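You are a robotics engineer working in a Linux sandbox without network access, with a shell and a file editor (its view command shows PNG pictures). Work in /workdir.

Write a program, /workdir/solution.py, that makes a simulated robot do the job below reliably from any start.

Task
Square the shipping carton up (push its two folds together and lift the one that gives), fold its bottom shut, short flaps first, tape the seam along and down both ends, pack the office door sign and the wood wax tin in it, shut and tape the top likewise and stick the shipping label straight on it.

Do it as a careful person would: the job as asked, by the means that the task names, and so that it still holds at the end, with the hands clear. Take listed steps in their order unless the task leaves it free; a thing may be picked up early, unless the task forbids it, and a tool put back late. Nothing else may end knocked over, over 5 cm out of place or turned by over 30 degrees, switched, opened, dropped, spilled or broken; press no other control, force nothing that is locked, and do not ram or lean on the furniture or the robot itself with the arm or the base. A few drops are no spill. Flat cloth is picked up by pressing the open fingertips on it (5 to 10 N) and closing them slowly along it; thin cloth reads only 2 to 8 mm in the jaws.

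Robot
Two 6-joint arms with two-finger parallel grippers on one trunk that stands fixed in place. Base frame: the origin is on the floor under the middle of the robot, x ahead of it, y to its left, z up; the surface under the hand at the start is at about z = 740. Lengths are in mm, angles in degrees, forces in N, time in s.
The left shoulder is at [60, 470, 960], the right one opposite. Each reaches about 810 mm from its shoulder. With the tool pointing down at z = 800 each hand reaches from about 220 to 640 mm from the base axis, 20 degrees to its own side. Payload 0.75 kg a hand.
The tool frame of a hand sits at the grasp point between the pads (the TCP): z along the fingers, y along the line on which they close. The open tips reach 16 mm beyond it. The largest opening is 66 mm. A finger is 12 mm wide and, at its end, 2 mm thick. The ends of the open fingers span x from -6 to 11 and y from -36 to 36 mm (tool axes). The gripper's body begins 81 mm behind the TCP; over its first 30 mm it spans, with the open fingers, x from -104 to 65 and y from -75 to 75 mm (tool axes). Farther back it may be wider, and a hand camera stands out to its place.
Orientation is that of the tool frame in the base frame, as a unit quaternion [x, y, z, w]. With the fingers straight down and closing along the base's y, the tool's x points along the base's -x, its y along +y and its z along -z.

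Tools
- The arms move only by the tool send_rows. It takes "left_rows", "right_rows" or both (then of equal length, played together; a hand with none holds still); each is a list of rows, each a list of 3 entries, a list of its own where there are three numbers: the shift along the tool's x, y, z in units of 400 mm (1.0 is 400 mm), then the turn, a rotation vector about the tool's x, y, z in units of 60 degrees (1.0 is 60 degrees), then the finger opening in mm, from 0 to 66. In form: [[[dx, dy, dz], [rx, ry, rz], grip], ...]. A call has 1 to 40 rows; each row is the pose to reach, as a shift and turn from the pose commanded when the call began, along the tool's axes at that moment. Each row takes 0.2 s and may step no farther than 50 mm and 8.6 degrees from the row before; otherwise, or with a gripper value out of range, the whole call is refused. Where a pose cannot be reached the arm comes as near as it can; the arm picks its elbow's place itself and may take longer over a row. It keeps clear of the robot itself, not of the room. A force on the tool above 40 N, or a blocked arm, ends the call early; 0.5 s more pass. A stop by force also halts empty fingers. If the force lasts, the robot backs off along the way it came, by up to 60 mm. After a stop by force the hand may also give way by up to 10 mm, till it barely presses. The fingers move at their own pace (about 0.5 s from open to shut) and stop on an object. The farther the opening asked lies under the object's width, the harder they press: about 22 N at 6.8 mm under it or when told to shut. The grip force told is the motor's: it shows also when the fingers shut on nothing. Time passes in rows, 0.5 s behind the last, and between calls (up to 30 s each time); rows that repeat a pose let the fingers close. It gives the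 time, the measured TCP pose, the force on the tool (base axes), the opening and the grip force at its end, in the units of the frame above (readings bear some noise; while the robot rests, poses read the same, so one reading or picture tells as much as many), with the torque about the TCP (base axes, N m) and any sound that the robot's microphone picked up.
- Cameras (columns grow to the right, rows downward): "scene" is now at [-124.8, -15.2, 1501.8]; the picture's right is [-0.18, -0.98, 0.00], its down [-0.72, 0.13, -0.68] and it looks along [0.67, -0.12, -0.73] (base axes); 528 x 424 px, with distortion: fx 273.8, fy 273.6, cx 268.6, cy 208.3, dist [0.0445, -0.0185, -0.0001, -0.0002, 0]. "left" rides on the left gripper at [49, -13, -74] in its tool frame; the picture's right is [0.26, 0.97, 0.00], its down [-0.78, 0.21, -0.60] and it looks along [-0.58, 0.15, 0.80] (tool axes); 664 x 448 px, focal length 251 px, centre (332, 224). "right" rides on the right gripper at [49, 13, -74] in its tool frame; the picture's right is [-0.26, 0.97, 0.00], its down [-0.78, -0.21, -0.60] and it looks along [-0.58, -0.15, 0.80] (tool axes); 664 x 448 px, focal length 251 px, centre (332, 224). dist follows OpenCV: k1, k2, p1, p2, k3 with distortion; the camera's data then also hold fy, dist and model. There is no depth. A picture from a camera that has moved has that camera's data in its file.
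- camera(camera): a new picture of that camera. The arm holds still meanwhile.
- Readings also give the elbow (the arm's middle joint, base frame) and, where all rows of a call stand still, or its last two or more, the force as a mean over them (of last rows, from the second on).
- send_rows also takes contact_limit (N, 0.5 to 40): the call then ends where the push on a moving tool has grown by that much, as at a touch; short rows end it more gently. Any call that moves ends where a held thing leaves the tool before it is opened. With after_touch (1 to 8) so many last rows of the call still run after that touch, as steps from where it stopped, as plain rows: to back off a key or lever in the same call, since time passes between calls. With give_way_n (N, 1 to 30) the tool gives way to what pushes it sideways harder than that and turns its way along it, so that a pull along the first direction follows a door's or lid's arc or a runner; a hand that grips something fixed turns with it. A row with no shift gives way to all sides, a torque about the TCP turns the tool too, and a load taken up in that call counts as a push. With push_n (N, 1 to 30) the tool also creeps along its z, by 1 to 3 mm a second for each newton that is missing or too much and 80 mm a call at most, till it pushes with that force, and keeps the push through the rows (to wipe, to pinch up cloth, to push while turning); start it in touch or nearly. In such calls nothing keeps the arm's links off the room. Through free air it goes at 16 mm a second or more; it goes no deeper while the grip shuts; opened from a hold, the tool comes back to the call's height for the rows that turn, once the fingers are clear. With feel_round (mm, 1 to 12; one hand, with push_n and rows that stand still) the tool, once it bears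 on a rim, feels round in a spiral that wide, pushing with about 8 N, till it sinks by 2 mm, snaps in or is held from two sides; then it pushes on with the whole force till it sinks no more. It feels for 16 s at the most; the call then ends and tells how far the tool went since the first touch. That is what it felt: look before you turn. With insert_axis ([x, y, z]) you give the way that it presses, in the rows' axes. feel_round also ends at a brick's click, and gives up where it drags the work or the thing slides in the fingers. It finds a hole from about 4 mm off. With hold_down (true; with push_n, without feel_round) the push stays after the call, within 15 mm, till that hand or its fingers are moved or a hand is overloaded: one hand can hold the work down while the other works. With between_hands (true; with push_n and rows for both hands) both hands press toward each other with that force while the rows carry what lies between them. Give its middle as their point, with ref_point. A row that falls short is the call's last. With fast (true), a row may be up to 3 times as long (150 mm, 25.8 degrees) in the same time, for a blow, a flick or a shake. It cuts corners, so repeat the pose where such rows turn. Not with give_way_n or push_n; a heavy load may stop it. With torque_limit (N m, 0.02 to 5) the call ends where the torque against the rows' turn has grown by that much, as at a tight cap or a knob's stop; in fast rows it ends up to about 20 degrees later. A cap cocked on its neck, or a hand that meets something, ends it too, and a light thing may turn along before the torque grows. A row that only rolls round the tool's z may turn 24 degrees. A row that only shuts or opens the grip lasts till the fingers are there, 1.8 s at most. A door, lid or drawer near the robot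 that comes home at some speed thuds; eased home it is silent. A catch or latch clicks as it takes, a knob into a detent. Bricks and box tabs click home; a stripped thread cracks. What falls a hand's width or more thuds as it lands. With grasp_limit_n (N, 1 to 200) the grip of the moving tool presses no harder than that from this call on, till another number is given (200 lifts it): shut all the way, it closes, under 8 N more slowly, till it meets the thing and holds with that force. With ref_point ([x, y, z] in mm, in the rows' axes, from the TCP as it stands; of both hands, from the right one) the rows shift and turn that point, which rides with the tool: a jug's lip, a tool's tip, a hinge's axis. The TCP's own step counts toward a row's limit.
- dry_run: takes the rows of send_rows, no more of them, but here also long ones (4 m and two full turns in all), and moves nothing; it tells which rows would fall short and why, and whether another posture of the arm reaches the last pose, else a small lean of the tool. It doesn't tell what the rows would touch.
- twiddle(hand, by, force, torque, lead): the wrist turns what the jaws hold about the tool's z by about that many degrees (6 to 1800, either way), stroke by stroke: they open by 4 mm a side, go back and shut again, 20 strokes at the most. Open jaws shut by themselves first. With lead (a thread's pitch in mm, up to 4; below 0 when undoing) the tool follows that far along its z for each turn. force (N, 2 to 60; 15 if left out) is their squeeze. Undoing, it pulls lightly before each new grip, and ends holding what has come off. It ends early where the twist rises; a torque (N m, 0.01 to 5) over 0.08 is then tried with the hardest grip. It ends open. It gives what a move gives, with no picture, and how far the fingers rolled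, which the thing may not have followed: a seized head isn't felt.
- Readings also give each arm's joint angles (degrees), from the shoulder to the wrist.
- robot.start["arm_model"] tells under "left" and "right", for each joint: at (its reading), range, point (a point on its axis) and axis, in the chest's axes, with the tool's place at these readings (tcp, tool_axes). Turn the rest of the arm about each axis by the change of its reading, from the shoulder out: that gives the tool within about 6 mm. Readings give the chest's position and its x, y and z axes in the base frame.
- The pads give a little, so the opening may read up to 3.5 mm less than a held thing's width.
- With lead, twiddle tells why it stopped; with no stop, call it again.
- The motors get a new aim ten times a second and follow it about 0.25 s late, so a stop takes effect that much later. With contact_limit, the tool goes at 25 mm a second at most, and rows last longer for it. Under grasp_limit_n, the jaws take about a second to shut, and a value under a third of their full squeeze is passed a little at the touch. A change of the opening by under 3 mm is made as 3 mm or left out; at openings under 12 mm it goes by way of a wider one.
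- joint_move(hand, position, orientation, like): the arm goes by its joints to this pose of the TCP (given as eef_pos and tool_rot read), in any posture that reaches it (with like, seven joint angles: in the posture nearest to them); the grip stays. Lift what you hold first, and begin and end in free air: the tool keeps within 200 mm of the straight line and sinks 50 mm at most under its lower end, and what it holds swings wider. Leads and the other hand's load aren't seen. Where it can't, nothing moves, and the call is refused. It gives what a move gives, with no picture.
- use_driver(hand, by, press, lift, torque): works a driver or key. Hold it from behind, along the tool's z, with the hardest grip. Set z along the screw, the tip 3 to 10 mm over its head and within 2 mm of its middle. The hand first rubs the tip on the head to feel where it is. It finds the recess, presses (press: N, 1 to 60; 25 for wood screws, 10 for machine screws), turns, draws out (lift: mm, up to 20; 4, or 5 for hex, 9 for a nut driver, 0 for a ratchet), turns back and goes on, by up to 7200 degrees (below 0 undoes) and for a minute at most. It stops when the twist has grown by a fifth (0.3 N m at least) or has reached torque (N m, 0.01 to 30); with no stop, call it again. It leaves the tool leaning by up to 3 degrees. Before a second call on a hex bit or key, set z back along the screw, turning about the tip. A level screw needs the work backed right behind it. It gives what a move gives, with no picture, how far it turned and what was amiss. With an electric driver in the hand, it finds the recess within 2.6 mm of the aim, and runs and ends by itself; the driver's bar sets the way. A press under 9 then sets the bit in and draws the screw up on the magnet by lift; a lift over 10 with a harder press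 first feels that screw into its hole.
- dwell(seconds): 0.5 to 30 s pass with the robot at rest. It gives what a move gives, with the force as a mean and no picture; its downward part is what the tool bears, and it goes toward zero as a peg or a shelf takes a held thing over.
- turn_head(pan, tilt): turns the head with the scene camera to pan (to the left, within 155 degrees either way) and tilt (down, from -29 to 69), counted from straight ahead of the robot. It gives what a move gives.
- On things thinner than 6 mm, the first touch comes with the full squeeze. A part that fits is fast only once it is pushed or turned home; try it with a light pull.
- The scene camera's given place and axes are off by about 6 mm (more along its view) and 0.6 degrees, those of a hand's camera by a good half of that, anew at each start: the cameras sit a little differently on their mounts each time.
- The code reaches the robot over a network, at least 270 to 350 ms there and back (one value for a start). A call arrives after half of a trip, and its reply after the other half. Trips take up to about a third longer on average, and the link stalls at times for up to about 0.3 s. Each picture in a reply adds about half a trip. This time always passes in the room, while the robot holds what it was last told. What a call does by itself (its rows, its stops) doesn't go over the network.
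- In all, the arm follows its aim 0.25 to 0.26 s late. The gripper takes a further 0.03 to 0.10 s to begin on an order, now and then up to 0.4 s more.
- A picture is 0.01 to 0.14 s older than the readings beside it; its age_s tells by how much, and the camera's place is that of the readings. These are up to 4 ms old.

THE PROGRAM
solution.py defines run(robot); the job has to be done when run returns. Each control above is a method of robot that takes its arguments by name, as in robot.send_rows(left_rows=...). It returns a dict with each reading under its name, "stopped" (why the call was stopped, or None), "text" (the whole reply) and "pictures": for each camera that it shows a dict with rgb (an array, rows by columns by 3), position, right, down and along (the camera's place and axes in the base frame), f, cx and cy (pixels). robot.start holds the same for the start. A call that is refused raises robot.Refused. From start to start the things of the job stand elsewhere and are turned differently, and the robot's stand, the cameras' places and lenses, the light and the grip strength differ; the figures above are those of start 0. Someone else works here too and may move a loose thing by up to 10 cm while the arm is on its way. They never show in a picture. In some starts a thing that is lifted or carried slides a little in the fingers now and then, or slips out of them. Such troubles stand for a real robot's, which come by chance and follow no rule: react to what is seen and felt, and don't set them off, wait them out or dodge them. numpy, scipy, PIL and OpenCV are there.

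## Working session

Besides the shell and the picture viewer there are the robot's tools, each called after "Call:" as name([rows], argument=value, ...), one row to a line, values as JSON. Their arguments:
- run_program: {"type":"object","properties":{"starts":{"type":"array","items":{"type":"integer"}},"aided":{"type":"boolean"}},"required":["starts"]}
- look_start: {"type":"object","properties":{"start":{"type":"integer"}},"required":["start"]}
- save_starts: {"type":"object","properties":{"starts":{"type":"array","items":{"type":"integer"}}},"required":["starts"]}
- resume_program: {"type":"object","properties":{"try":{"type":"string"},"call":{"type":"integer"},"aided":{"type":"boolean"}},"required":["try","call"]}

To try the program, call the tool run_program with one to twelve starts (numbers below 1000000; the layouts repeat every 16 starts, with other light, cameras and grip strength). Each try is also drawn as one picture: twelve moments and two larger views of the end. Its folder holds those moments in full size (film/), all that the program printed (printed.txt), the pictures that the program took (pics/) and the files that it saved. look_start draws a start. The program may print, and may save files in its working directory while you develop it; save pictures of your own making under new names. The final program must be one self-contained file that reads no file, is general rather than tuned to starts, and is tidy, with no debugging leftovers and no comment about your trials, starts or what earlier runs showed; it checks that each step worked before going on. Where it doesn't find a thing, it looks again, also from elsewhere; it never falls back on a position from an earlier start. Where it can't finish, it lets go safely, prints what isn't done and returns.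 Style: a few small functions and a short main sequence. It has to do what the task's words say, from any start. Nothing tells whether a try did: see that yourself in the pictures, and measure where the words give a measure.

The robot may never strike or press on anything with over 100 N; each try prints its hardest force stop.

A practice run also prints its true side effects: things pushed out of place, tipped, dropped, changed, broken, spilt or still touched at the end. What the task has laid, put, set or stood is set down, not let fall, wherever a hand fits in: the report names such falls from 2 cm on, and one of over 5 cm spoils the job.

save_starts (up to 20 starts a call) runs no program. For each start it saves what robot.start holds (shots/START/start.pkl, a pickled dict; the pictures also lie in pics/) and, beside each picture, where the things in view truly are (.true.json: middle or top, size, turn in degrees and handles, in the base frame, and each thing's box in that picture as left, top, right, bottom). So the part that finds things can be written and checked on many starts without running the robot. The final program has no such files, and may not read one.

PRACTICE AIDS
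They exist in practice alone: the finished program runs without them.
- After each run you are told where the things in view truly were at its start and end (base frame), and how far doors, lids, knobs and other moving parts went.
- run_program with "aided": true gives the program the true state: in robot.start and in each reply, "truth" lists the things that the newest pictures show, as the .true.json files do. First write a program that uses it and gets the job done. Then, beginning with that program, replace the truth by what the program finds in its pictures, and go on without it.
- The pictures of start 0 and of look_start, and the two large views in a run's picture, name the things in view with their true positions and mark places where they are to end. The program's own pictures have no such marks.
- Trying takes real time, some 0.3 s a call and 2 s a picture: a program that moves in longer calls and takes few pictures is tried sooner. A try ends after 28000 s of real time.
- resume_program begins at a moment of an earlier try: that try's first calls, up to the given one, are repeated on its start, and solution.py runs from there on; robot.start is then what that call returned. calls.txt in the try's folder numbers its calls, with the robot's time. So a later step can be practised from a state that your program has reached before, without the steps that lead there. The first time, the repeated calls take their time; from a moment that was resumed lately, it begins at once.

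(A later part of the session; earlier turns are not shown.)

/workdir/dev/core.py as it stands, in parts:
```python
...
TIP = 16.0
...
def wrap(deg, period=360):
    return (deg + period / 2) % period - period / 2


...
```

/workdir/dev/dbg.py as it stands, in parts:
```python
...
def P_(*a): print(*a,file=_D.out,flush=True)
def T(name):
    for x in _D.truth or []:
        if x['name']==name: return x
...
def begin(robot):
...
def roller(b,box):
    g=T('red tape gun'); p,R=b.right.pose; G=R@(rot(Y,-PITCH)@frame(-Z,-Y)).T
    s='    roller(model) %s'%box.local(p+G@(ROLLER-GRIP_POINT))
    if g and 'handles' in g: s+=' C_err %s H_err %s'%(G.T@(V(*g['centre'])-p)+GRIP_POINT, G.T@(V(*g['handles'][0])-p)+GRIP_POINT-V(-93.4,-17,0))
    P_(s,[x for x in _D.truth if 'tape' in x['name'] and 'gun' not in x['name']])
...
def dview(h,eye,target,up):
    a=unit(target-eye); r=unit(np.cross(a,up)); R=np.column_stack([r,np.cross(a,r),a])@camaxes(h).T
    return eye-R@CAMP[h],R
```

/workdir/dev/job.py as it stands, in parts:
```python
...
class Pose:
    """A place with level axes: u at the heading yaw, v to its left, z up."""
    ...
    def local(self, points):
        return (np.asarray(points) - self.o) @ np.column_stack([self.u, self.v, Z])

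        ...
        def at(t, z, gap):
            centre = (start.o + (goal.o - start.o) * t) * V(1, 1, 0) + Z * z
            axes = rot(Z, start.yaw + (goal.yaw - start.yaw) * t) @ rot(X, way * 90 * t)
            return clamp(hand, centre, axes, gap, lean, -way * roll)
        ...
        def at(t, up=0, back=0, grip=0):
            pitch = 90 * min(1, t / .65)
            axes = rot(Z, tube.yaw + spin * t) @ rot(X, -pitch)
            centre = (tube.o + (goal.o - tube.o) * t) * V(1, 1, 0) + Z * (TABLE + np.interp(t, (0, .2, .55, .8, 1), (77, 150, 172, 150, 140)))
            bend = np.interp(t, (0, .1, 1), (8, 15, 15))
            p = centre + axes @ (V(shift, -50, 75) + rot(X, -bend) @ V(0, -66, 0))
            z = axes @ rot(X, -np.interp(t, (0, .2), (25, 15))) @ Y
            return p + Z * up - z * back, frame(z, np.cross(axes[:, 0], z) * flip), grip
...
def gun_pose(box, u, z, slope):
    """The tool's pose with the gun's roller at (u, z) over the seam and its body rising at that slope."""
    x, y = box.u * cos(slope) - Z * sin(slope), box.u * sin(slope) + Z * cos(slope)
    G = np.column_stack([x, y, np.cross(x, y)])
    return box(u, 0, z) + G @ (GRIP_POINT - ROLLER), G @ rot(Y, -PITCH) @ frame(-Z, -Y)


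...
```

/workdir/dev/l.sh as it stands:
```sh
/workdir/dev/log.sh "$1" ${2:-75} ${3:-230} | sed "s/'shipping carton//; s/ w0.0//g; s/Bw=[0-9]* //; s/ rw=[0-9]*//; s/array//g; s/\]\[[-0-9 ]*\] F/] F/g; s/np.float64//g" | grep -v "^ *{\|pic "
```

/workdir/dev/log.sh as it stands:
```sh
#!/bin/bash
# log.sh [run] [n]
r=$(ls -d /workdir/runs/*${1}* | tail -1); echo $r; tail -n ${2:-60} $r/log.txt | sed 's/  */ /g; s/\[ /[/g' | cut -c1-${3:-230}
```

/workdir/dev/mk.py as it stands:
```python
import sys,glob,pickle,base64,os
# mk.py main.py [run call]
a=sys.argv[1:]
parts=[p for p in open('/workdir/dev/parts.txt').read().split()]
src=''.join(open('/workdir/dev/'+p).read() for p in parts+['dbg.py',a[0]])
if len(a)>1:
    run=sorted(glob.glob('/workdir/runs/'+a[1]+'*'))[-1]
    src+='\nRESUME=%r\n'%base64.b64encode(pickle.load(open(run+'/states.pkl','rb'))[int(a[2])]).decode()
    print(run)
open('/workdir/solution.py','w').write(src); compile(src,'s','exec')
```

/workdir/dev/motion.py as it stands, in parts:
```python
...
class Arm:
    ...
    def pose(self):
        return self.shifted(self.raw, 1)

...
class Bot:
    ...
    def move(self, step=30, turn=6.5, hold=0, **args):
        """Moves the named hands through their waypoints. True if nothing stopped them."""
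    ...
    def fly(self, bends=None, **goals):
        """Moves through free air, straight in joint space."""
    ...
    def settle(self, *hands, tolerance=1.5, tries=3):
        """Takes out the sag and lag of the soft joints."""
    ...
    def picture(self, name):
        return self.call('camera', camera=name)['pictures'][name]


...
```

View /tmp/m.png

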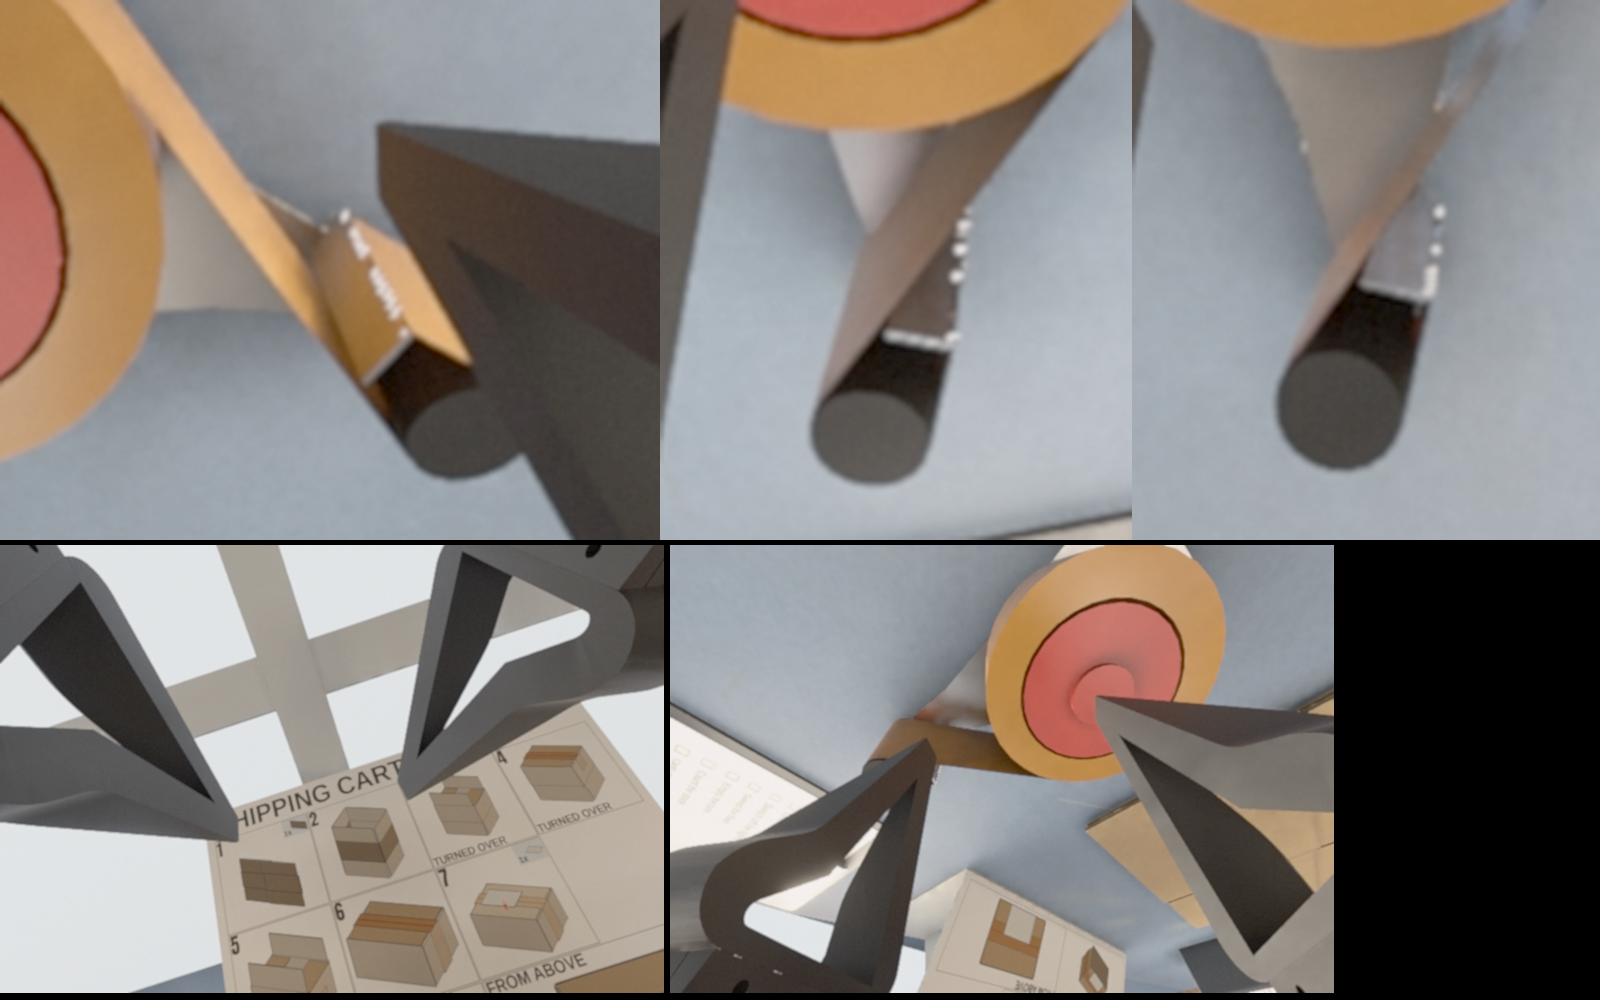

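```bash
cd /workdir; dev/l.sh 031 | tail -8;  dev/l.sh 032 | tail -5; cat > dev/m2.py <<'EOF'
def run(robot):
    b=begin(robot); box=Pose(344,-56,-37,921); at=lambda *a:gun_pose(box,*a); L=b.left; R=b.right
    P_('left tip',box.local(L.pose[0]+TIP*L.pose[1][:,2]),box.local(L.aim[0]+TIP*L.aim[1][:,2]))
    v=box.local(L.pose[0]+TIP*L.pose[1][:,2])[1]
    b.move(left=(L.aim[0]-box.v*v*1.3,),step=5)
    b.move(left=(None,),hold=8,push_n=14,hold_down=True,insert_axis=list(L.sent[1].T@-Z))
    P_('left tip',box.local(L.pose[0]+TIP*L.pose[1][:,2]))
    b.move(right=at(150,-35,100)); b.settle('right'); roller(b,box); b.picture('scene')
    b.move(right=at(104,-35,100),step=6,hold=3); roller(b,box)
    b.move(right=at(104,0,100),step=5); roller(b,box); b.picture('scene')
    b.move(right=at(106,16,95),step=5); roller(b,box)
    b.move(right=at(90,10,85),step=5,turn=3); roller(b,box); b.picture('scene')
    b.move(right=at(40,-4,80),step=6,turn=3); roller(b,box); b.picture('scene'); b.picture('left')
    b.move(left=[(L.aim[0]+Z*40,),(L.aim[0]+Z*60-box.u*60+box.v*120,),],step=20); b.picture('scene')
    b.fly(left=(*dview('left',box(-80,260,110),box(20,0,0),-Z),66)); b.picture('left')
    b.move(right=at(-40,-4,65),step=8,turn=3); roller(b,box); b.picture('scene'); b.picture('left')
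EOF
python3 dev/mk.py m2.py 032 179
```

```text
#159 315s L[328 -2 930] e[17 6 1] F[5 -3 3] Bbf=90 Btf=-4 C[395, 7, 866] y143 t90 fbf=85 lbf=95 ltf=9 lw=88 rbf=90
 tips [([-36.4, 26.2, 0.8]), ([35. , -16.4, 1.2])]
#160 316s L[312 2 932] e[19 7 3] F[7 -3 4] w66.1 Bbf=90 Btf=-4 C[392, 8, 866] y143 t90 fbf=71 lbf=95 ltf=9 lw=88 rbf=90
 tips [([-50.5, 18.7, 2.9]), ([34.3, -17.3, 1.6])]
#161 318s L[311 1 929] e[18 6 15] F[2 3 11] w66.1 Bbf=90 Btf=-4 C[392, 8, 866] y143 t90 fbf=81 lbf=95 ltf=9 lw=88 rbf=90
 tips [([-50.6, 17.5, -0.2]), ([34.4, -17.3, 1.5])]
#162 319s R[398 -142 1044] e[1 1 -6] F[-1 0 -2] Bbf=87 C[389, 5, 866] y143 t90 fbf=81 ftf=-3 lbf=95 ltf=9 lw=88 rbf=90
 tips [([-50.7, 13.3, -0.1]), ([89.9, -28.7, 114.5])]
 roller(model) [127. -1.8 -47.8] C_err [2.3 0.5 -9.1] H_err [6.3 0.8 16.8] []
#184 363s R[491 -168 1050] e[3 -6 3] F[2 -2 -5] w22.0 Bbf=87 C[388, 4, 866] y143 t90 G[503, -170, 1002] y81 t105 fbf=81 ftf=-4 lbf=95 lw=88 rbf=90
 roller(model) [125.1 -3.6 -47.9] C_err [2.8 1.2 -9.3] H_err [6.1 0.2 16. ] []
#185 366s R[480 -158 1088] e[5 -6 -5] F[2 -1 -6] w22.0 Bbf=87 C[388, 4, 866] y143 t90 G[495, -163, 1040] y69 t105 fbf=81 ftf=-4 lbf=95 lw=88 rbf=90
 roller(model) [124.5 -5.3 -15. ] C_err [2.7 1.3 -9.6] H_err [5.8 0.9 16.9] []
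/workdir/runs/032_start9
```

Call:
resume_program(try="032_start9", call=179, aided=true)

```text
start 9: the program ran to its end; ended at 398 s after 24 calls; force stops 0; side effects: order gun is still touched; picture: runs/035_start9/film.png
truly, at the start (base frame, mm): shipping carton middle [415.0, -100.0, 742.0], turned -73.0 degrees; office door sign middle [335.0, 72.0, 752.0], turned 10.0 degrees; shipping carton inside top [373.0, -113.0, 818.0], turned -73.0 degrees; wood wax tin middle [390.0, 204.0, 753.0], turned 66.0 degrees; shipping label middle [545.0, 128.0, 815.0], turned -69.0 degrees; shipping carton left bottom flap middle [324.0, -92.0, 748.0], turned to 0.0 degrees (shut 90.0, open 0.0); shipping carton front bottom flap middle [330.0, -126.0, 742.0], turned to 0.0 degrees (shut 90.0, open 0.0); shipping carton left wall middle [405.0, -67.0, 748.0], turned to 2.0 degrees (shut 90.0, open 0.0); shipping carton back bottom flap middle [374.0, -270.0, 751.0], turned to 0.0 degrees (shut 90.0, open 0.0); shipping carton back wall middle [459.0, -244.0, 751.0], turned to 178.0 degrees (shut 90.0, open 0.0); shipping carton left top flap middle [486.0, -42.0, 748.0], turned to 0.0 degrees (shut 90.0, open 0.0); shipping carton front top flap middle [500.0, -74.0, 742.0], turned to 0.0 degrees (shut 90.0, open 0.0); shipping carton back top flap middle [544.0, -218.0, 751.0], turned to 0.0 degrees (shut 90.0, open 0.0); label feeder middle [569.0, 138.0, 777.0], turned -69.0 degrees; red tape gun middle [476.0, -457.0, 769.0], turned 11.0 degrees
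truly, at the end (base frame, mm): shipping carton middle [381.0, -5.0, 866.0], turned 144.0 degrees; office door sign middle [333.0, 308.0, 752.0], turned 0.0 degrees; shipping carton inside top [336.0, -67.0, 911.0], turned 144.0 degrees; wood wax tin middle [440.0, 142.0, 753.0], turned 62.0 degrees; shipping label middle [545.0, 128.0, 815.0], turned -69.0 degrees; red tape gun middle [308.0, -28.0, 1080.0], turned -35.0 degrees; shipping carton front bottom flap middle [358.0, -36.0, 917.0], turned to 90.4 degrees (shut 90.0, open 0.0); shipping carton back bottom flap middle [303.0, -101.0, 940.0], turned to 52.5 degrees (shut 90.0, open 0.0); shipping carton right bottom flap middle [273.0, -23.0, 912.0], turned to 91.1 degrees (shut 90.0, open 0.0); shipping carton left bottom flap middle [394.0, -107.0, 910.0], turned to 94.8 degrees (shut 90.0, open 0.0); shipping carton right wall middle [242.0, 0.0, 866.0], turned to 87.4 degrees (shut 90.0, open 0.0); shipping carton front top flap middle [381.0, -5.0, 778.0], turned to 0.1 degrees (shut 90.0, open 0.0); label feeder middle [569.0, 138.0, 777.0], turned -69.0 degrees; shipping carton back wall middle [286.0, -126.0, 866.0], turned to 92.6 degrees (shut 90.0, open 0.0); shipping carton right top flap middle [243.0, 0.0, 781.0], turned to -0.0 degrees (shut 90.0, open 0.0); shipping carton back top flap middle [285.0, -127.0, 778.0], turned to -3.0 degrees (shut 90.0, open 0.0)
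truly, parts that move: shipping carton left bottom flap turns from 90 (shut) to 0 (open) degrees: 0 at the start, 0 to 94.8 on the way, 94.8 at the end; shipping carton front bottom flap turns from 90 (shut) to 0 (open) degrees: 0 at the start, 0 to 90.4 on the way, 90.4 at the end; shipping carton left wall turns from 90 (shut) to 0 (open) degrees: 2 at the start, 2 to 2 on the way, 2 at the end; shipping carton back bottom flap turns from 90 (shut) to 0 (open) degrees: 0 at the start, 0 to 89.6 on the way, 52.5 at the end; shipping carton back wall turns from 90 (shut) to 0 (open) degrees: 178 at the start, 91.7 to 178 on the way, 92.6 at the end; shipping carton left top flap turns from 90 (shut) to 0 (open) degrees: 0 at the start, 0 to 9.1 on the way, 9.1 at the end; shipping carton front top flap turns from 90 (shut) to 0 (open) degrees: 0 at the start, 0 to 0.1 on the way, 0.1 at the end; shipping carton back top flap turns from 90 (shut) to 0 (open) degrees: 0 at the start, -3 to 2.8 on the way, -3 at the end
```

```bash
cd /workdir; ZM=.33 CX=370 CY=-70 CZ=920 python3 dev/show.py - - 3 0.75; dev/l.sh 035
```

```text
/workdir/runs/035_start9 9
/workdir/runs/035_start9
left tip [-51. 19.8 -3.8] [-61.5 8.7 -20. ]
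#180 359s L[297 -18 929] e[20 8 15] F[2 7 13] w66.1 Bbf=87 Btf=3 C[378, -10, 866] y144 t90 G[539, -193, 999] y88 t105 fbf=81 lbf=95 rbf=90
#181 362s L[297 -19 928] e[19 7 14] F[1 8 14] w66.1 Bbf=88 Btf=3 C[378, -11, 866] y145 t90 G[539, -193, 999] y88 t105 fbf=85 lbf=95 rbf=90
left tip [-49.6 0.3 -5.7]
#182 363s R[516 -184 1075] e[-3 -2 10] F[-6 -2 -6] w21.7 Bbf=88 Btf=3 C[378, -11, 866] y145 t90 G[520, -194, 1026] y140 t90 fbf=85 lbf=95 rbf=90
#183 364s R[519 -183 1068] e[0 -1 3] F[-3 -1 -4] w22.0 Bbf=88 Btf=3 C[378, -11, 866] y145 t90 G[523, -193, 1019] y142 t90 fbf=85 lbf=95 rbf=90
#184 366s R[520 -182 1063] e[1 0 -2] F[-4 -2 -5] w22.0 Bbf=88 Btf=3 C[378, -11, 866] y145 t90 G[524, -193, 1015] y144 t90 fbf=85 lbf=95 rbf=90
#185 367s R[520 -182 1063] e[1 0 -2] F[-3 -2 -4] w22.0 Bbf=88 Btf=3 C[378, -11, 866] y145 t90 G[523, -192, 1015] y145 t90 fbf=85 lbf=95 rbf=90
 roller(model) [150.2 -0.2 -36.6] C_err [-0.1 0.2 1.1] H_err [-0.4 1.5 0.9] []
#187 370s R[495 -162 1058] e[13 -8 -7] F[8 0 -3] w22.0 Bbf=88 Btf=3 C[378, -12, 866] y145 t90 G[500, -175, 1010] y147 t89 fbf=85 rbf=90
 roller(model) [123.4 -0.4 -43.6] C_err [-0.5 1.5 1.6] H_err [-0.5 0.8 1.6] []
#188 372s R[494 -163 1087] e[11 -9 -13] F[2 -1 -7] w22.0 Bbf=88 Btf=3 C[378, -12, 866] y145 t90 G[498, -177, 1039] y153 t88 fbf=85 rbf=90
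 roller(model) [121.6 -4.5 -14.1] C_err [-0.5 2.4 2.4] H_err [-0.4 0.9 1.7] []
#190 375s R[482 -149 1107] e[10 -3 -14] F[2 -1 -6] w22.0 Bbf=88 Btf=3 C[377, -12, 866] y145 t90 G[489, -165, 1060] y164 t88 fbf=85 rbf=90
 roller(model) [117.3 -0.7 2. ] C_err [-0.1 2.5 2.2] H_err [0.4 1.1 2. ] []
#191 378s R[438 -112 1120] e[6 4 -1] F[3 3 0] w22.0 Bbf=90 Btf=3 C[377, -12, 866] y145 t90 G[453, -133, 1076] y-37 t90 fbf=90 rbf=90
 roller(model) [93.1 6.9 9.2] C_err [0.1 3.2 2.9] H_err [0.3 1.6 3.5] []
#193 382s R[386 -73 1120] e[7 3 12] F[4 3 5] w22.0 Bbf=90 Btf=3 C[377, -13, 866] y145 t90 G[405, -97, 1079] y-31 t91 fbf=90 rbf=91
 roller(model) [47.4 11.1 8.2] C_err [-0.5 4. 3.2] H_err [-0.2 4.1 3.4] []
#196 385s L[303 106 962] e[1 0 -12] F[2 -4 -1] w66.1 Bbf=52 Btf=-3 C[381, -5, 866] y144 t90 G[403, -95, 1079] y-29 t92 fbf=90 lbf=95 ltf=9 rbf=91
#198 391s L[396 122 968] e[-1 1 -12] F[-4 2 0] w66.1 Bbf=52 Btf=-3 C[381, -5, 866] y144 t90 G[403, -95, 1079] y-29 t92 fbf=90 lbf=95 ltf=9 rbf=91
#199 392s L[413 122 983] e[-1 1 -11] F[-4 2 0] w66.1 Bbf=52 Btf=-3 C[381, -5, 866] y144 t90 G[402, -95, 1079] y-29 t92 fbf=90 lbf=95 ltf=9 rbf=91
#201 397s R[280 3 1110] e[4 2 9] F[0 -4 0] w22.0 Bbf=52 Btf=-3 C[381, -5, 866] y144 t90 G[308, -28, 1080] y-35 t91 fbf=90 lbf=95 rbf=91
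 roller(model) [-33.7 6.9 6. ] C_err [-0.9 7. 3.5] H_err [-1.1 6.4 4.1] []
```

View /tmp/m.png

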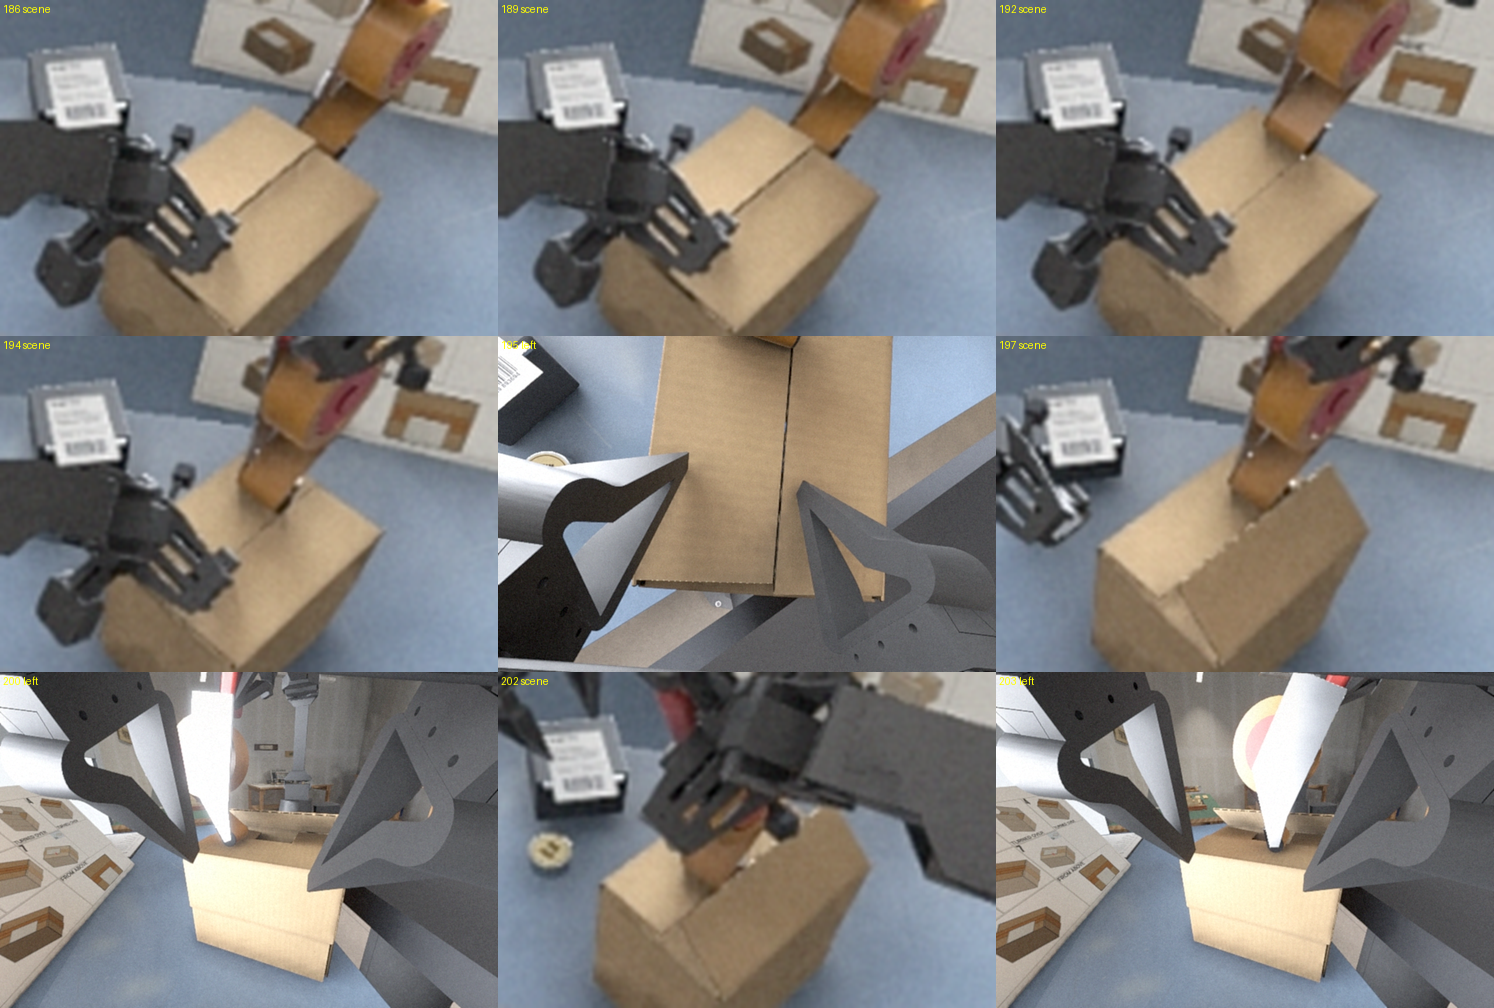

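```bash
cd /workdir; cat > dev/m2.py <<'EOF'
def run(robot):
    b=begin(robot); box=Pose(400,-150,-30,751); at=lambda *a:gun_pose(box,*a); L=b.left; R=b.right
    def go(u,s,f,hold=0,step=8):
        b.move(right=at(u,20,s),step=step,hold=hold,push_n=f,insert_axis=list(R.sent[1].T@-Z)); roller(b,box)
    b.move(right=at(60,20,55),step=8)
    go(60,55,14,10); b.picture('left'); go(10,55,14); b.picture('left')
    go(10,55,24,8); go(-40,55,24); b.picture('left')
    go(10,55,15); b.picture('left')
    b.move(right=(R.aim[0]+Z*70,)); b.picture('left'); b.picture('scene')
EOF
python3 dev/mk.py m2.py 034 57
```

```text
/workdir/runs/034_start9
```

Call:
resume_program(try="034_start9", call=57, aided=true)

```text
start 9: the program ran to its end; ended at 121 s after 13 calls; force stops 0; side effects: order gun is still touched; picture: runs/036_start9/film.png
truly, at the start (base frame, mm): shipping carton middle [415.0, -100.0, 742.0], turned -73.0 degrees; office door sign middle [335.0, 72.0, 752.0], turned 10.0 degrees; shipping carton inside top [373.0, -113.0, 818.0], turned -73.0 degrees; wood wax tin middle [390.0, 204.0, 753.0], turned 66.0 degrees; shipping label middle [545.0, 128.0, 815.0], turned -69.0 degrees; shipping carton left bottom flap middle [324.0, -92.0, 748.0], turned to 0.0 degrees (shut 90.0, open 0.0); shipping carton front bottom flap middle [330.0, -126.0, 742.0], turned to 0.0 degrees (shut 90.0, open 0.0); shipping carton left wall middle [405.0, -67.0, 748.0], turned to 2.0 degrees (shut 90.0, open 0.0); shipping carton back bottom flap middle [374.0, -270.0, 751.0], turned to 0.0 degrees (shut 90.0, open 0.0); shipping carton back wall middle [459.0, -244.0, 751.0], turned to 178.0 degrees (shut 90.0, open 0.0); shipping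 carton left top flap middle [486.0, -42.0, 748.0], turned to 0.0 degrees (shut 90.0, open 0.0); shipping carton front top flap middle [500.0, -74.0, 742.0], turned to 0.0 degrees (shut 90.0, open 0.0); shipping carton back top flap middle [544.0, -218.0, 751.0], turned to 0.0 degrees (shut 90.0, open 0.0); label feeder middle [569.0, 138.0, 777.0], turned -69.0 degrees; red tape gun middle [476.0, -457.0, 769.0], turned 11.0 degrees
truly, at the end (base frame, mm): shipping carton middle [415.0, -100.0, 742.0], turned -73.0 degrees; office door sign middle [333.0, 308.0, 752.0], turned 0.0 degrees; shipping carton inside top [373.0, -113.0, 818.0], turned -73.0 degrees; wood wax tin middle [428.0, 119.0, 753.0], turned 65.0 degrees; shipping label middle [545.0, 128.0, 815.0], turned -69.0 degrees; red tape gun middle [374.0, -148.0, 905.0], turned -48.0 degrees; shipping carton left wall middle [405.0, -67.0, 748.0], turned to 2.0 degrees (shut 90.0, open 0.0); shipping carton left top flap middle [486.0, -42.0, 748.0], turned to 0.0 degrees (shut 90.0, open 0.0); shipping carton front top flap middle [500.0, -74.0, 742.0], turned to 0.1 degrees (shut 90.0, open 0.0); shipping carton left bottom flap middle [324.0, -92.0, 748.0], turned to 0.0 degrees (shut 90.0, open 0.0); shipping carton front bottom flap middle [330.0, -126.0, 742.0], turned to 0.0 degrees (shut 90.0, open 0.0); label feeder middle [569.0, 138.0, 777.0], turned -69.0 degrees; shipping carton back wall middle [459.0, -244.0, 751.0], turned to 178.0 degrees (shut 90.0, open 0.0); shipping carton back top flap middle [544.0, -218.0, 751.0], turned to 0.0 degrees (shut 90.0, open 0.0); shipping carton back bottom flap middle [374.0, -270.0, 751.0], turned to 0.0 degrees (shut 90.0, open 0.0); leaflet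 middle [781.0, -224.0, 873.0], turned -97.0 degrees
truly, parts that move: shipping carton left bottom flap turns from 90 (shut) to 0 (open) degrees: 0 at the start, 0 to 0 on the way, 0 at the end; shipping carton front bottom flap turns from 90 (shut) to 0 (open) degrees: 0 at the start, 0 to 0 on the way, 0 at the end; shipping carton left wall turns from 90 (shut) to 0 (open) degrees: 2 at the start, 2 to 2 on the way, 2 at the end; shipping carton back bottom flap turns from 90 (shut) to 0 (open) degrees: 0 at the start, 0 to 0 on the way, 0 at the end; shipping carton back wall turns from 90 (shut) to 0 (open) degrees: 178 at the start, 178 to 178 on the way, 178 at the end; shipping carton left top flap turns from 90 (shut) to 0 (open) degrees: 0 at the start, 0 to 0 on the way, 0 at the end; shipping carton front top flap turns from 90 (shut) to 0 (open) degrees: 0 at the start, 0 to 0.1 on the way, 0.1 at the end; shipping carton back top flap turns from 90 (shut) to 0 (open) degrees: 0 at the start, 0 to 0 on the way, 0 at the end
```

```bash
cd /workdir; ZM=.33 CX=370 CY=-120 CZ=780 python3 dev/show.py - - 3 0.8; dev/l.sh 036 | sed 's/C\[415.*t0//'
```

```text
/workdir/runs/036_start9 6
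/workdir/runs/036_start9
#58 104s R[382 -133 937] e[-3 2 -7] F[0 0 -5] w22.0 G[415, -164, 910] y-33 t89 lw=2
#59 107s R[390 -123 930] e[5 12 -14] F[-1 1 9] w22.0 G[425, -153, 906] y-30 t90 lw=2
 roller(model) [66.7 23.4 9.8] C_err [-0.5 4. 5.7] H_err [-1.2 2.3 1. ] []
#61 110s R[353 -104 918] e[11 7 -26] F[1 -1 8] w23.2  G[389, -134, 900] y-30 t90 lw=2
 roller(model) [27.5 19.8 -0.2] C_err [-3.5 7.7 5.1] H_err [-0.9 -2.4 2.3] []
#63 113s R[351 -93 903] e[9 18 -41] F[-2 2 15] w26.2  G[390, -123, 892] y-32 t80 lw=2
 roller(model) [23.5 36. -12.8] C_err [-6.6 13.4 5.2] H_err [-1.8 -5.4 -1. ] []
#64 115s R[311 -72 886] e[12 14 -58] F[2 1 12] w31.5  G[352, -103, 882] y-35 t71 lw=2
 roller(model) [-18.4 32. -28.1] C_err [-9.9 18.6 4.9] H_err [-0.5 -7.9 -3.4] []
#66 118s R[348 -92 885] e[7 19 -59] F[-1 2 12] w32.7  G[390, -123, 881] y-35 t70 lw=2
 roller(model) [22.2 33.2 -30.2] C_err [-9.9 19.4 4.4] H_err [0.1 -9.4 -3.3] []
#68 120s R[344 -108 925] e[2 3 -89] F[1 0 -5] w23.2  G[374, -148, 904] y-48 t78 lw=2
```

View /tmp/m.png

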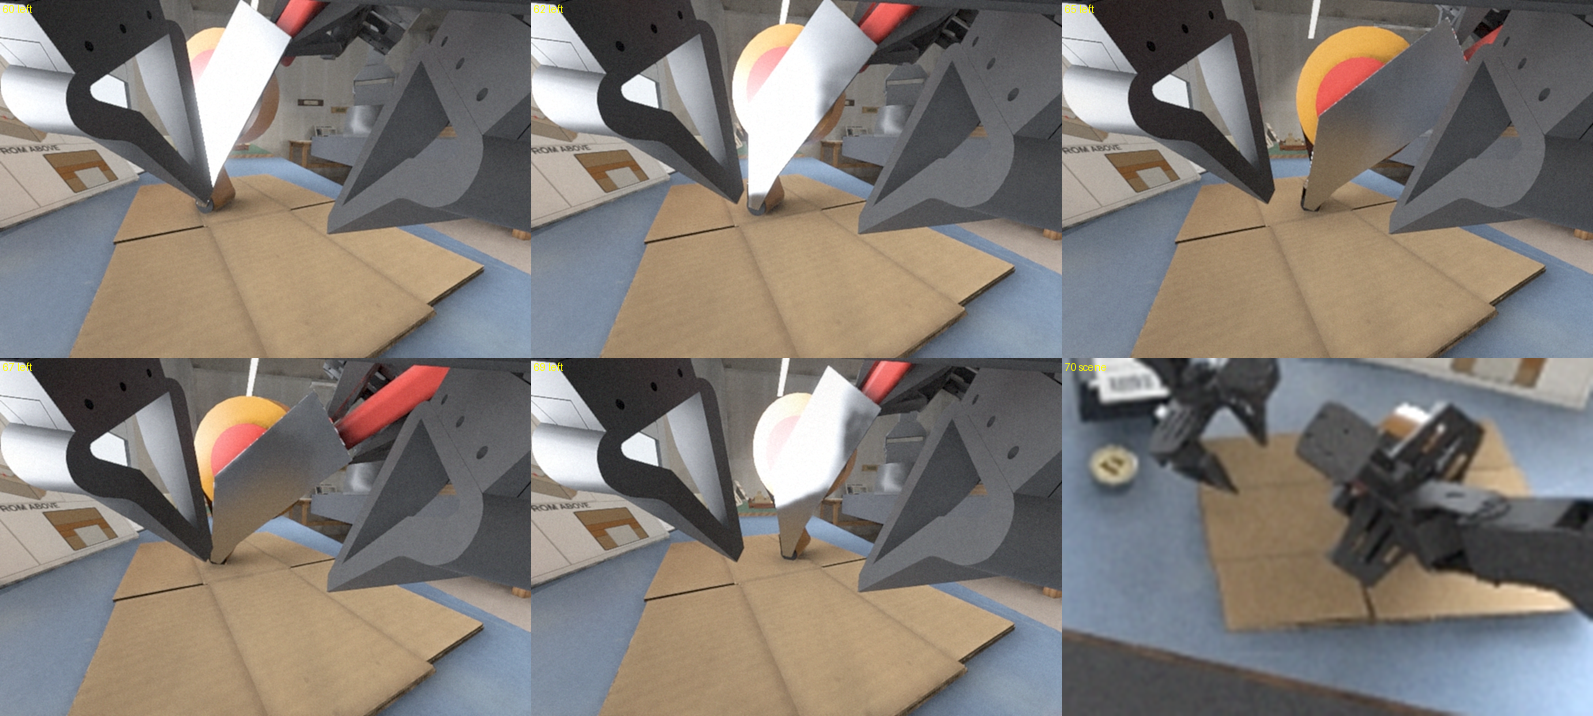

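```bash
cd /workdir; cat >> dev/dbg.py <<'EOF'
def tbox(z=921,near=-40):
    c=T('shipping carton inside'); return Pose(*c['top'][:2],near+wrap(c['yaw']-near,180),z)
EOF
cat > dev/m2.py <<'EOF'
def run(robot):
    b=begin(robot); b.picture('scene'); box=tbox(); P_(box.o,box.yaw); L=b.left; R=b.right
    def at(u,z,s,v=0):
        p,Q=gun_pose(box,u,z,s); return p+box.v*v,Q
    b.move(right=at(150,-45,110)); b.settle('right'); roller(b,box)
    b.move(right=at(104,-45,110),step=6,hold=3); roller(b,box)
    b.move(right=at(104,0,110,2),step=5); roller(b,box)
    b.move(right=at(106,16,100,2),step=5); roller(b,box)
    b.move(right=at(90,10,80,-5),step=5,turn=3); roller(b,box); b.picture('scene')
    b.move(right=at(40,0,70,-8),step=6,turn=3); roller(b,box); b.picture('scene'); b.picture('left')
    b.move(left=[(L.aim[0]+Z*40,),(L.aim[0]+Z*60-box.u*60+box.v*120,),],step=20); b.picture('scene')
    b.fly(left=(*dview('left',box(-80,260,130),box(20,0,0),-Z),66)); b.picture('left')
    b.move(right=at(-40,0,50,-8),step=8,turn=3); roller(b,box); b.picture('left')
EOF
python3 dev/mk.py m2.py 035 181
```

```text
/workdir/runs/035_start9
```

Call:
resume_program(try="035_start9", call=181, aided=true)

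```text
start 9: the program ran to its end; ended at 400 s after 19 calls; force stops 0; side effects: order gun is still touched; picture: runs/037_start9/film.png
truly, at the start (base frame, mm): shipping carton middle [415.0, -100.0, 742.0], turned -73.0 degrees; office door sign middle [335.0, 72.0, 752.0], turned 10.0 degrees; shipping carton inside top [373.0, -113.0, 818.0], turned -73.0 degrees; wood wax tin middle [390.0, 204.0, 753.0], turned 66.0 degrees; shipping label middle [545.0, 128.0, 815.0], turned -69.0 degrees; shipping carton left bottom flap middle [324.0, -92.0, 748.0], turned to 0.0 degrees (shut 90.0, open 0.0); shipping carton front bottom flap middle [330.0, -126.0, 742.0], turned to 0.0 degrees (shut 90.0, open 0.0); shipping carton left wall middle [405.0, -67.0, 748.0], turned to 2.0 degrees (shut 90.0, open 0.0); shipping carton back bottom flap middle [374.0, -270.0, 751.0], turned to 0.0 degrees (shut 90.0, open 0.0); shipping carton back wall middle [459.0, -244.0, 751.0], turned to 178.0 degrees (shut 90.0, open 0.0); shipping carton left top flap middle [486.0, -42.0, 748.0], turned to 0.0 degrees (shut 90.0, open 0.0); shipping carton front top flap middle [500.0, -74.0, 742.0], turned to 0.0 degrees (shut 90.0, open 0.0); shipping carton back top flap middle [544.0, -218.0, 751.0], turned to 0.0 degrees (shut 90.0, open 0.0); label feeder middle [569.0, 138.0, 777.0], turned -69.0 degrees; red tape gun middle [476.0, -457.0, 769.0], turned 11.0 degrees
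truly, at the end (base frame, mm): shipping carton middle [373.0, -5.0, 866.0], turned 148.0 degrees; office door sign middle [333.0, 308.0, 752.0], turned 0.0 degrees; shipping carton inside top [332.0, -70.0, 911.0], turned 148.0 degrees; wood wax tin middle [440.0, 142.0, 753.0], turned 62.0 degrees; shipping label middle [545.0, 128.0, 815.0], turned -69.0 degrees; red tape gun middle [262.0, -36.0, 1071.0], turned -35.0 degrees; shipping carton front bottom flap middle [353.0, -37.0, 917.0], turned to 90.2 degrees (shut 90.0, open 0.0); shipping carton right bottom flap middle [266.0, -30.0, 913.0], turned to 90.0 degrees (shut 90.0, open 0.0); shipping carton back bottom flap middle [306.0, -99.0, 917.0], turned to 90.3 degrees (shut 90.0, open 0.0); shipping carton right wall middle [235.0, -8.0, 866.0], turned to 87.4 degrees (shut 90.0, open 0.0); shipping carton front top flap middle [373.0, -5.0, 778.0], turned to -0.5 degrees (shut 90.0, open 0.0); shipping carton back wall middle [285.0, -131.0, 866.0], turned to 92.6 degrees (shut 90.0, open 0.0); label feeder middle [569.0, 138.0, 777.0], turned -69.0 degrees; shipping carton right top flap middle [235.0, -8.0, 782.0], turned to -0.0 degrees (shut 90.0, open 0.0); shipping carton back top flap middle [285.0, -132.0, 778.0], turned to -0.8 degrees (shut 90.0, open 0.0)
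truly, parts that move: shipping carton left bottom flap turns from 90 (shut) to 0 (open) degrees: 0 at the start, 0 to 94.8 on the way, 94.8 at the end; shipping carton front bottom flap turns from 90 (shut) to 0 (open) degrees: 0 at the start, 0 to 90.3 on the way, 90.2 at the end; shipping carton left wall turns from 90 (shut) to 0 (open) degrees: 2 at the start, 2 to 2 on the way, 2 at the end; shipping carton back bottom flap turns from 90 (shut) to 0 (open) degrees: 0 at the start, 0 to 90.3 on the way, 90.3 at the end; shipping carton back wall turns from 90 (shut) to 0 (open) degrees: 178 at the start, 91.7 to 178 on the way, 92.6 at the end; shipping carton left top flap turns from 90 (shut) to 0 (open) degrees: 0 at the start, 0 to 9.1 on the way, 9.1 at the end; shipping carton front top flap turns from 90 (shut) to 0 (open) degrees: 0 at the start, -1.3 to 0 on the way, -0.5 at the end; shipping carton back top flap turns from 90 (shut) to 0 (open) degrees: 0 at the start, -0.8 to 2.8 on the way, -0.8 at the end
```

```bash
cd /workdir; ZM=.33 CX=370 CY=-70 CZ=920 python3 dev/show.py - 1: 3 0.75; dev/l.sh 037
```

```text
/workdir/runs/037_start9 6
/workdir/runs/037_start9
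[334. -73. 921.] -35.0
#183 364s R[533 -208 1051] e[-5 2 10] F[-5 -2 -5] w22.0 Bbf=88 Btf=3 C[378, -11, 866] y145 t90 G[531, -212, 1002] y143 t91 fbf=85 rbf=90
#184 365s R[537 -211 1042] e[-1 -1 2] F[-4 0 -4] w22.0 Bbf=88 Btf=3 C[378, -11, 866] y145 t90 G[534, -216, 993] y145 t90 fbf=85 rbf=90
#185 366s R[538 -211 1041] e[0 -1 0] F[-4 -2 -5] w22.0 Bbf=88 Btf=3 C[378, -11, 866] y145 t90 G[535, -216, 992] y146 t90 fbf=85 rbf=90
 roller(model) [150.2 -1.8 -44.8] C_err [-0.5 0. 0.6] H_err [-0.6 1.8 0.7] []
#186 369s R[514 -195 1033] e[14 -12 -7] F[8 -1 -4] w22.0 Bbf=88 Btf=3 C[378, -12, 866] y145 t90 G[512, -201, 985] y146 t89 fbf=85 rbf=90
 roller(model) [123.9 -1.7 -53.3] C_err [-0.8 0.6 0.8] H_err [-1.3 1.4 1.3] []
#187 372s R[515 -193 1070] e[13 -12 -16] F[3 -2 -7] w22.0 Bbf=88 Btf=3 C[378, -12, 866] y145 t90 G[512, -201, 1021] y148 t89 fbf=85 rbf=90
 roller(model) [122.3 -1.8 -16. ] C_err [-0.3 1.7 1.7] H_err [-0.4 0.9 1.8] []
#188 375s R[490 -170 1106] e[12 -4 -9] F[4 1 -5] w22.0 Bbf=88 Btf=3 C[378, -12, 866] y145 t90 G[494, -182, 1058] y150 t89 fbf=86 rbf=90
 roller(model) [117.1 2.8 7. ] C_err [-0.1 1.7 1.9] H_err [-0.1 1.4 1.5] []
#189 379s R[419 -125 1121] e[10 0 -1] F[5 3 -1] w22.0 Bbf=90 Btf=3 C[377, -12, 866] y145 t90 G[437, -148, 1079] y-35 t90 fbf=90 rbf=90
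 roller(model) [100.4 0.3 9.5] C_err [0.4 3.2 2.9] H_err [0.2 3.1 3.8] []
 ! heard: rip
#191 384s R[344 -79 1117] e[6 1 8] F[0 2 0] w22.0 Bbf=90 Btf=3 C[377, -13, 866] y145 t90 G[369, -107, 1081] y-33 t91 fbf=90 rbf=90
 roller(model) [46.1 -2.5 8.2] C_err [0.1 4.8 3.8] H_err [0.7 5.1 4. ] []
 ! heard: rip
#194 387s L[298 107 962] e[1 0 -12] F[2 -4 -1] w66.1 Bbf=90 C[373, -6, 866] y148 t90 G[369, -106, 1081] y-33 t91 fbf=90 lbf=95 ltf=9 rbf=90
#196 393s L[384 113 983] e[-1 2 -11] F[-4 3 -1] w66.1 Bbf=90 C[373, -6, 866] y148 t90 G[369, -106, 1081] y-33 t91 fbf=90 lbf=95 ltf=9 rbf=90
#197 394s L[398 110 998] e[-1 2 -11] F[-3 2 -2] w66.1 Bbf=90 C[373, -6, 866] y148 t90 G[369, -106, 1081] y-33 t91 fbf=90 lbf=95 ltf=9 rbf=90
 ! heard: rip
#199 399s R[227 0 1090] e[5 -2 4] F[-1 -5 -4] w22.0 Bbf=90 C[373, -5, 866] y148 t90 G[262, -36, 1070] y-35 t90 fbf=90 rbf=90
 roller(model) [-31.7 -7.6 5.8] C_err [1.8 7.3 3.8] H_err [0.9 7.6 4.1] []
```

View /tmp/m.png

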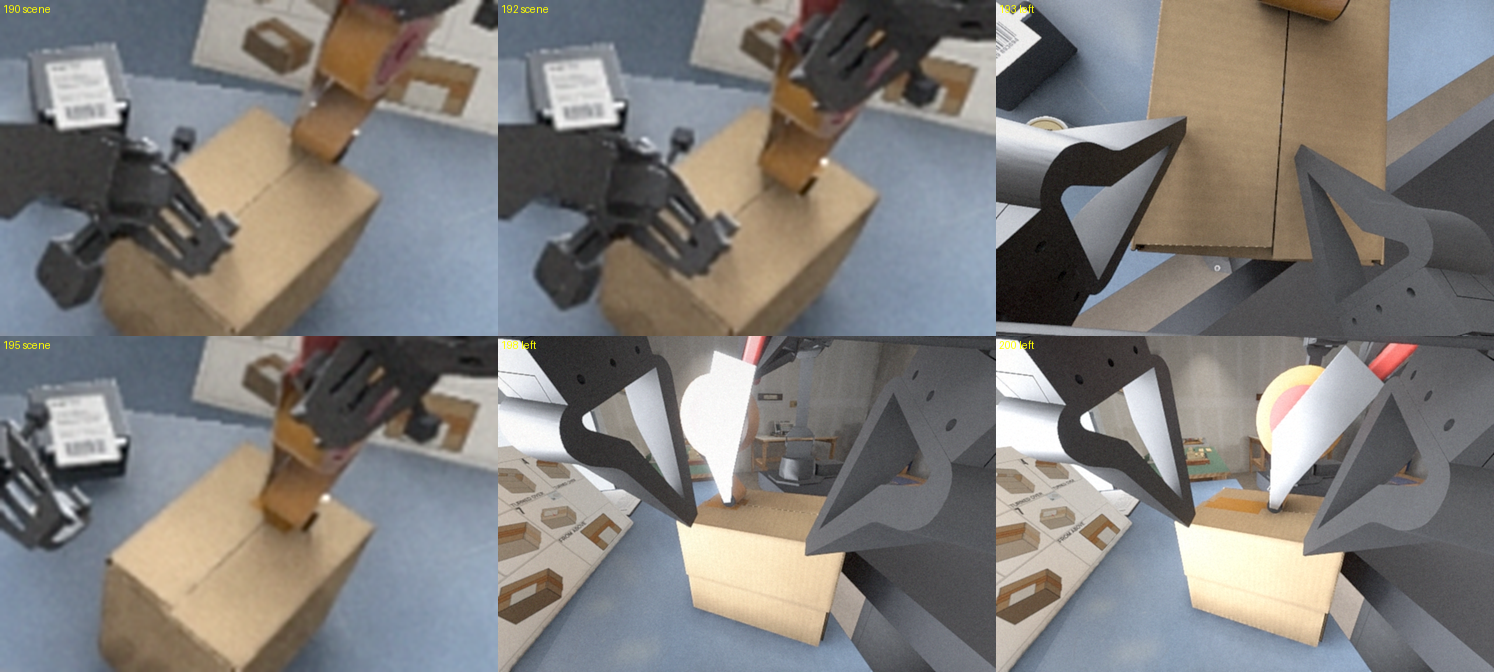

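```bash
cd /workdir; ls runs/037_start9 runs/037_start9/film; grep -n "heard" -B1 -A1 runs/037_start9/log.txt | cut -c1-80; python3 - <<'EOF'
from PIL import Image
import glob
W=Image.new('RGB',(1600,560))
W.paste(Image.open('runs/037_start9/p200_left.png').convert('RGB').rotate(180).crop((220,150,480,300)).resize((780,450),Image.LANCZOS),(0,0))
f=Image.open('runs/037_start9/film.png'); print(f.size)
w,h=f.size
W.paste(f.crop((0,int(h*.55),w,h)).resize((810,int(810*h*.45/w))),(790,0))
W.save('/tmp/m.png')
EOF
```

```text
runs/037_start9:
calls.txt
film
film.png
log.txt
p182_scene.png
p190_scene.png
p192_scene.png
p193_left.png
p195_scene.png
p198_left.png
p200_left.png
pics
pics.pkl
printed.txt
solution.py
states.pkl

runs/037_start9/film:
00_356s.png
01_356s.png
02_362s.png
03_362s.png
04_380s.png
05_380s.png
06_384s.png
07_384s.png
08_388s.png
09_388s.png
10_400s.png
11_400s.png
15-#190 pic scene Bbf=90 Btf=3 Bw=92 C[377, -12, 866] y145 t90 G[436, -148, 1079
16:   ! heard: rip
17-#191 384s R[ 344  -79 1117] e[6 1 8][ 0 -1  0] F[0 2 0] w22.0  Bbf=90 Btf=3 B
--
20-#193 pic left Bbf=90 Btf=3 Bw=93 C[377, -13, 866] y145 t90 G[369, -107, 1081]
21:   ! heard: rip
22-#194 387s L[298 107 962] e[  1   0 -12][0 0 0] F[ 2 -4 -1] w66.1  Bbf=90 Bw=9
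--
26-#198 pic left Bbf=90 Bw=93 C[373, -6, 866] y148 t90 G[369, -106, 1081] y-33 t
27:   ! heard: rip
28-#199 399s R[ 227    0 1090] e[ 5 -2  4][-1 -1  0] F[-1 -5 -4] w22.0  Bbf=90 B
(1280, 1000)
```

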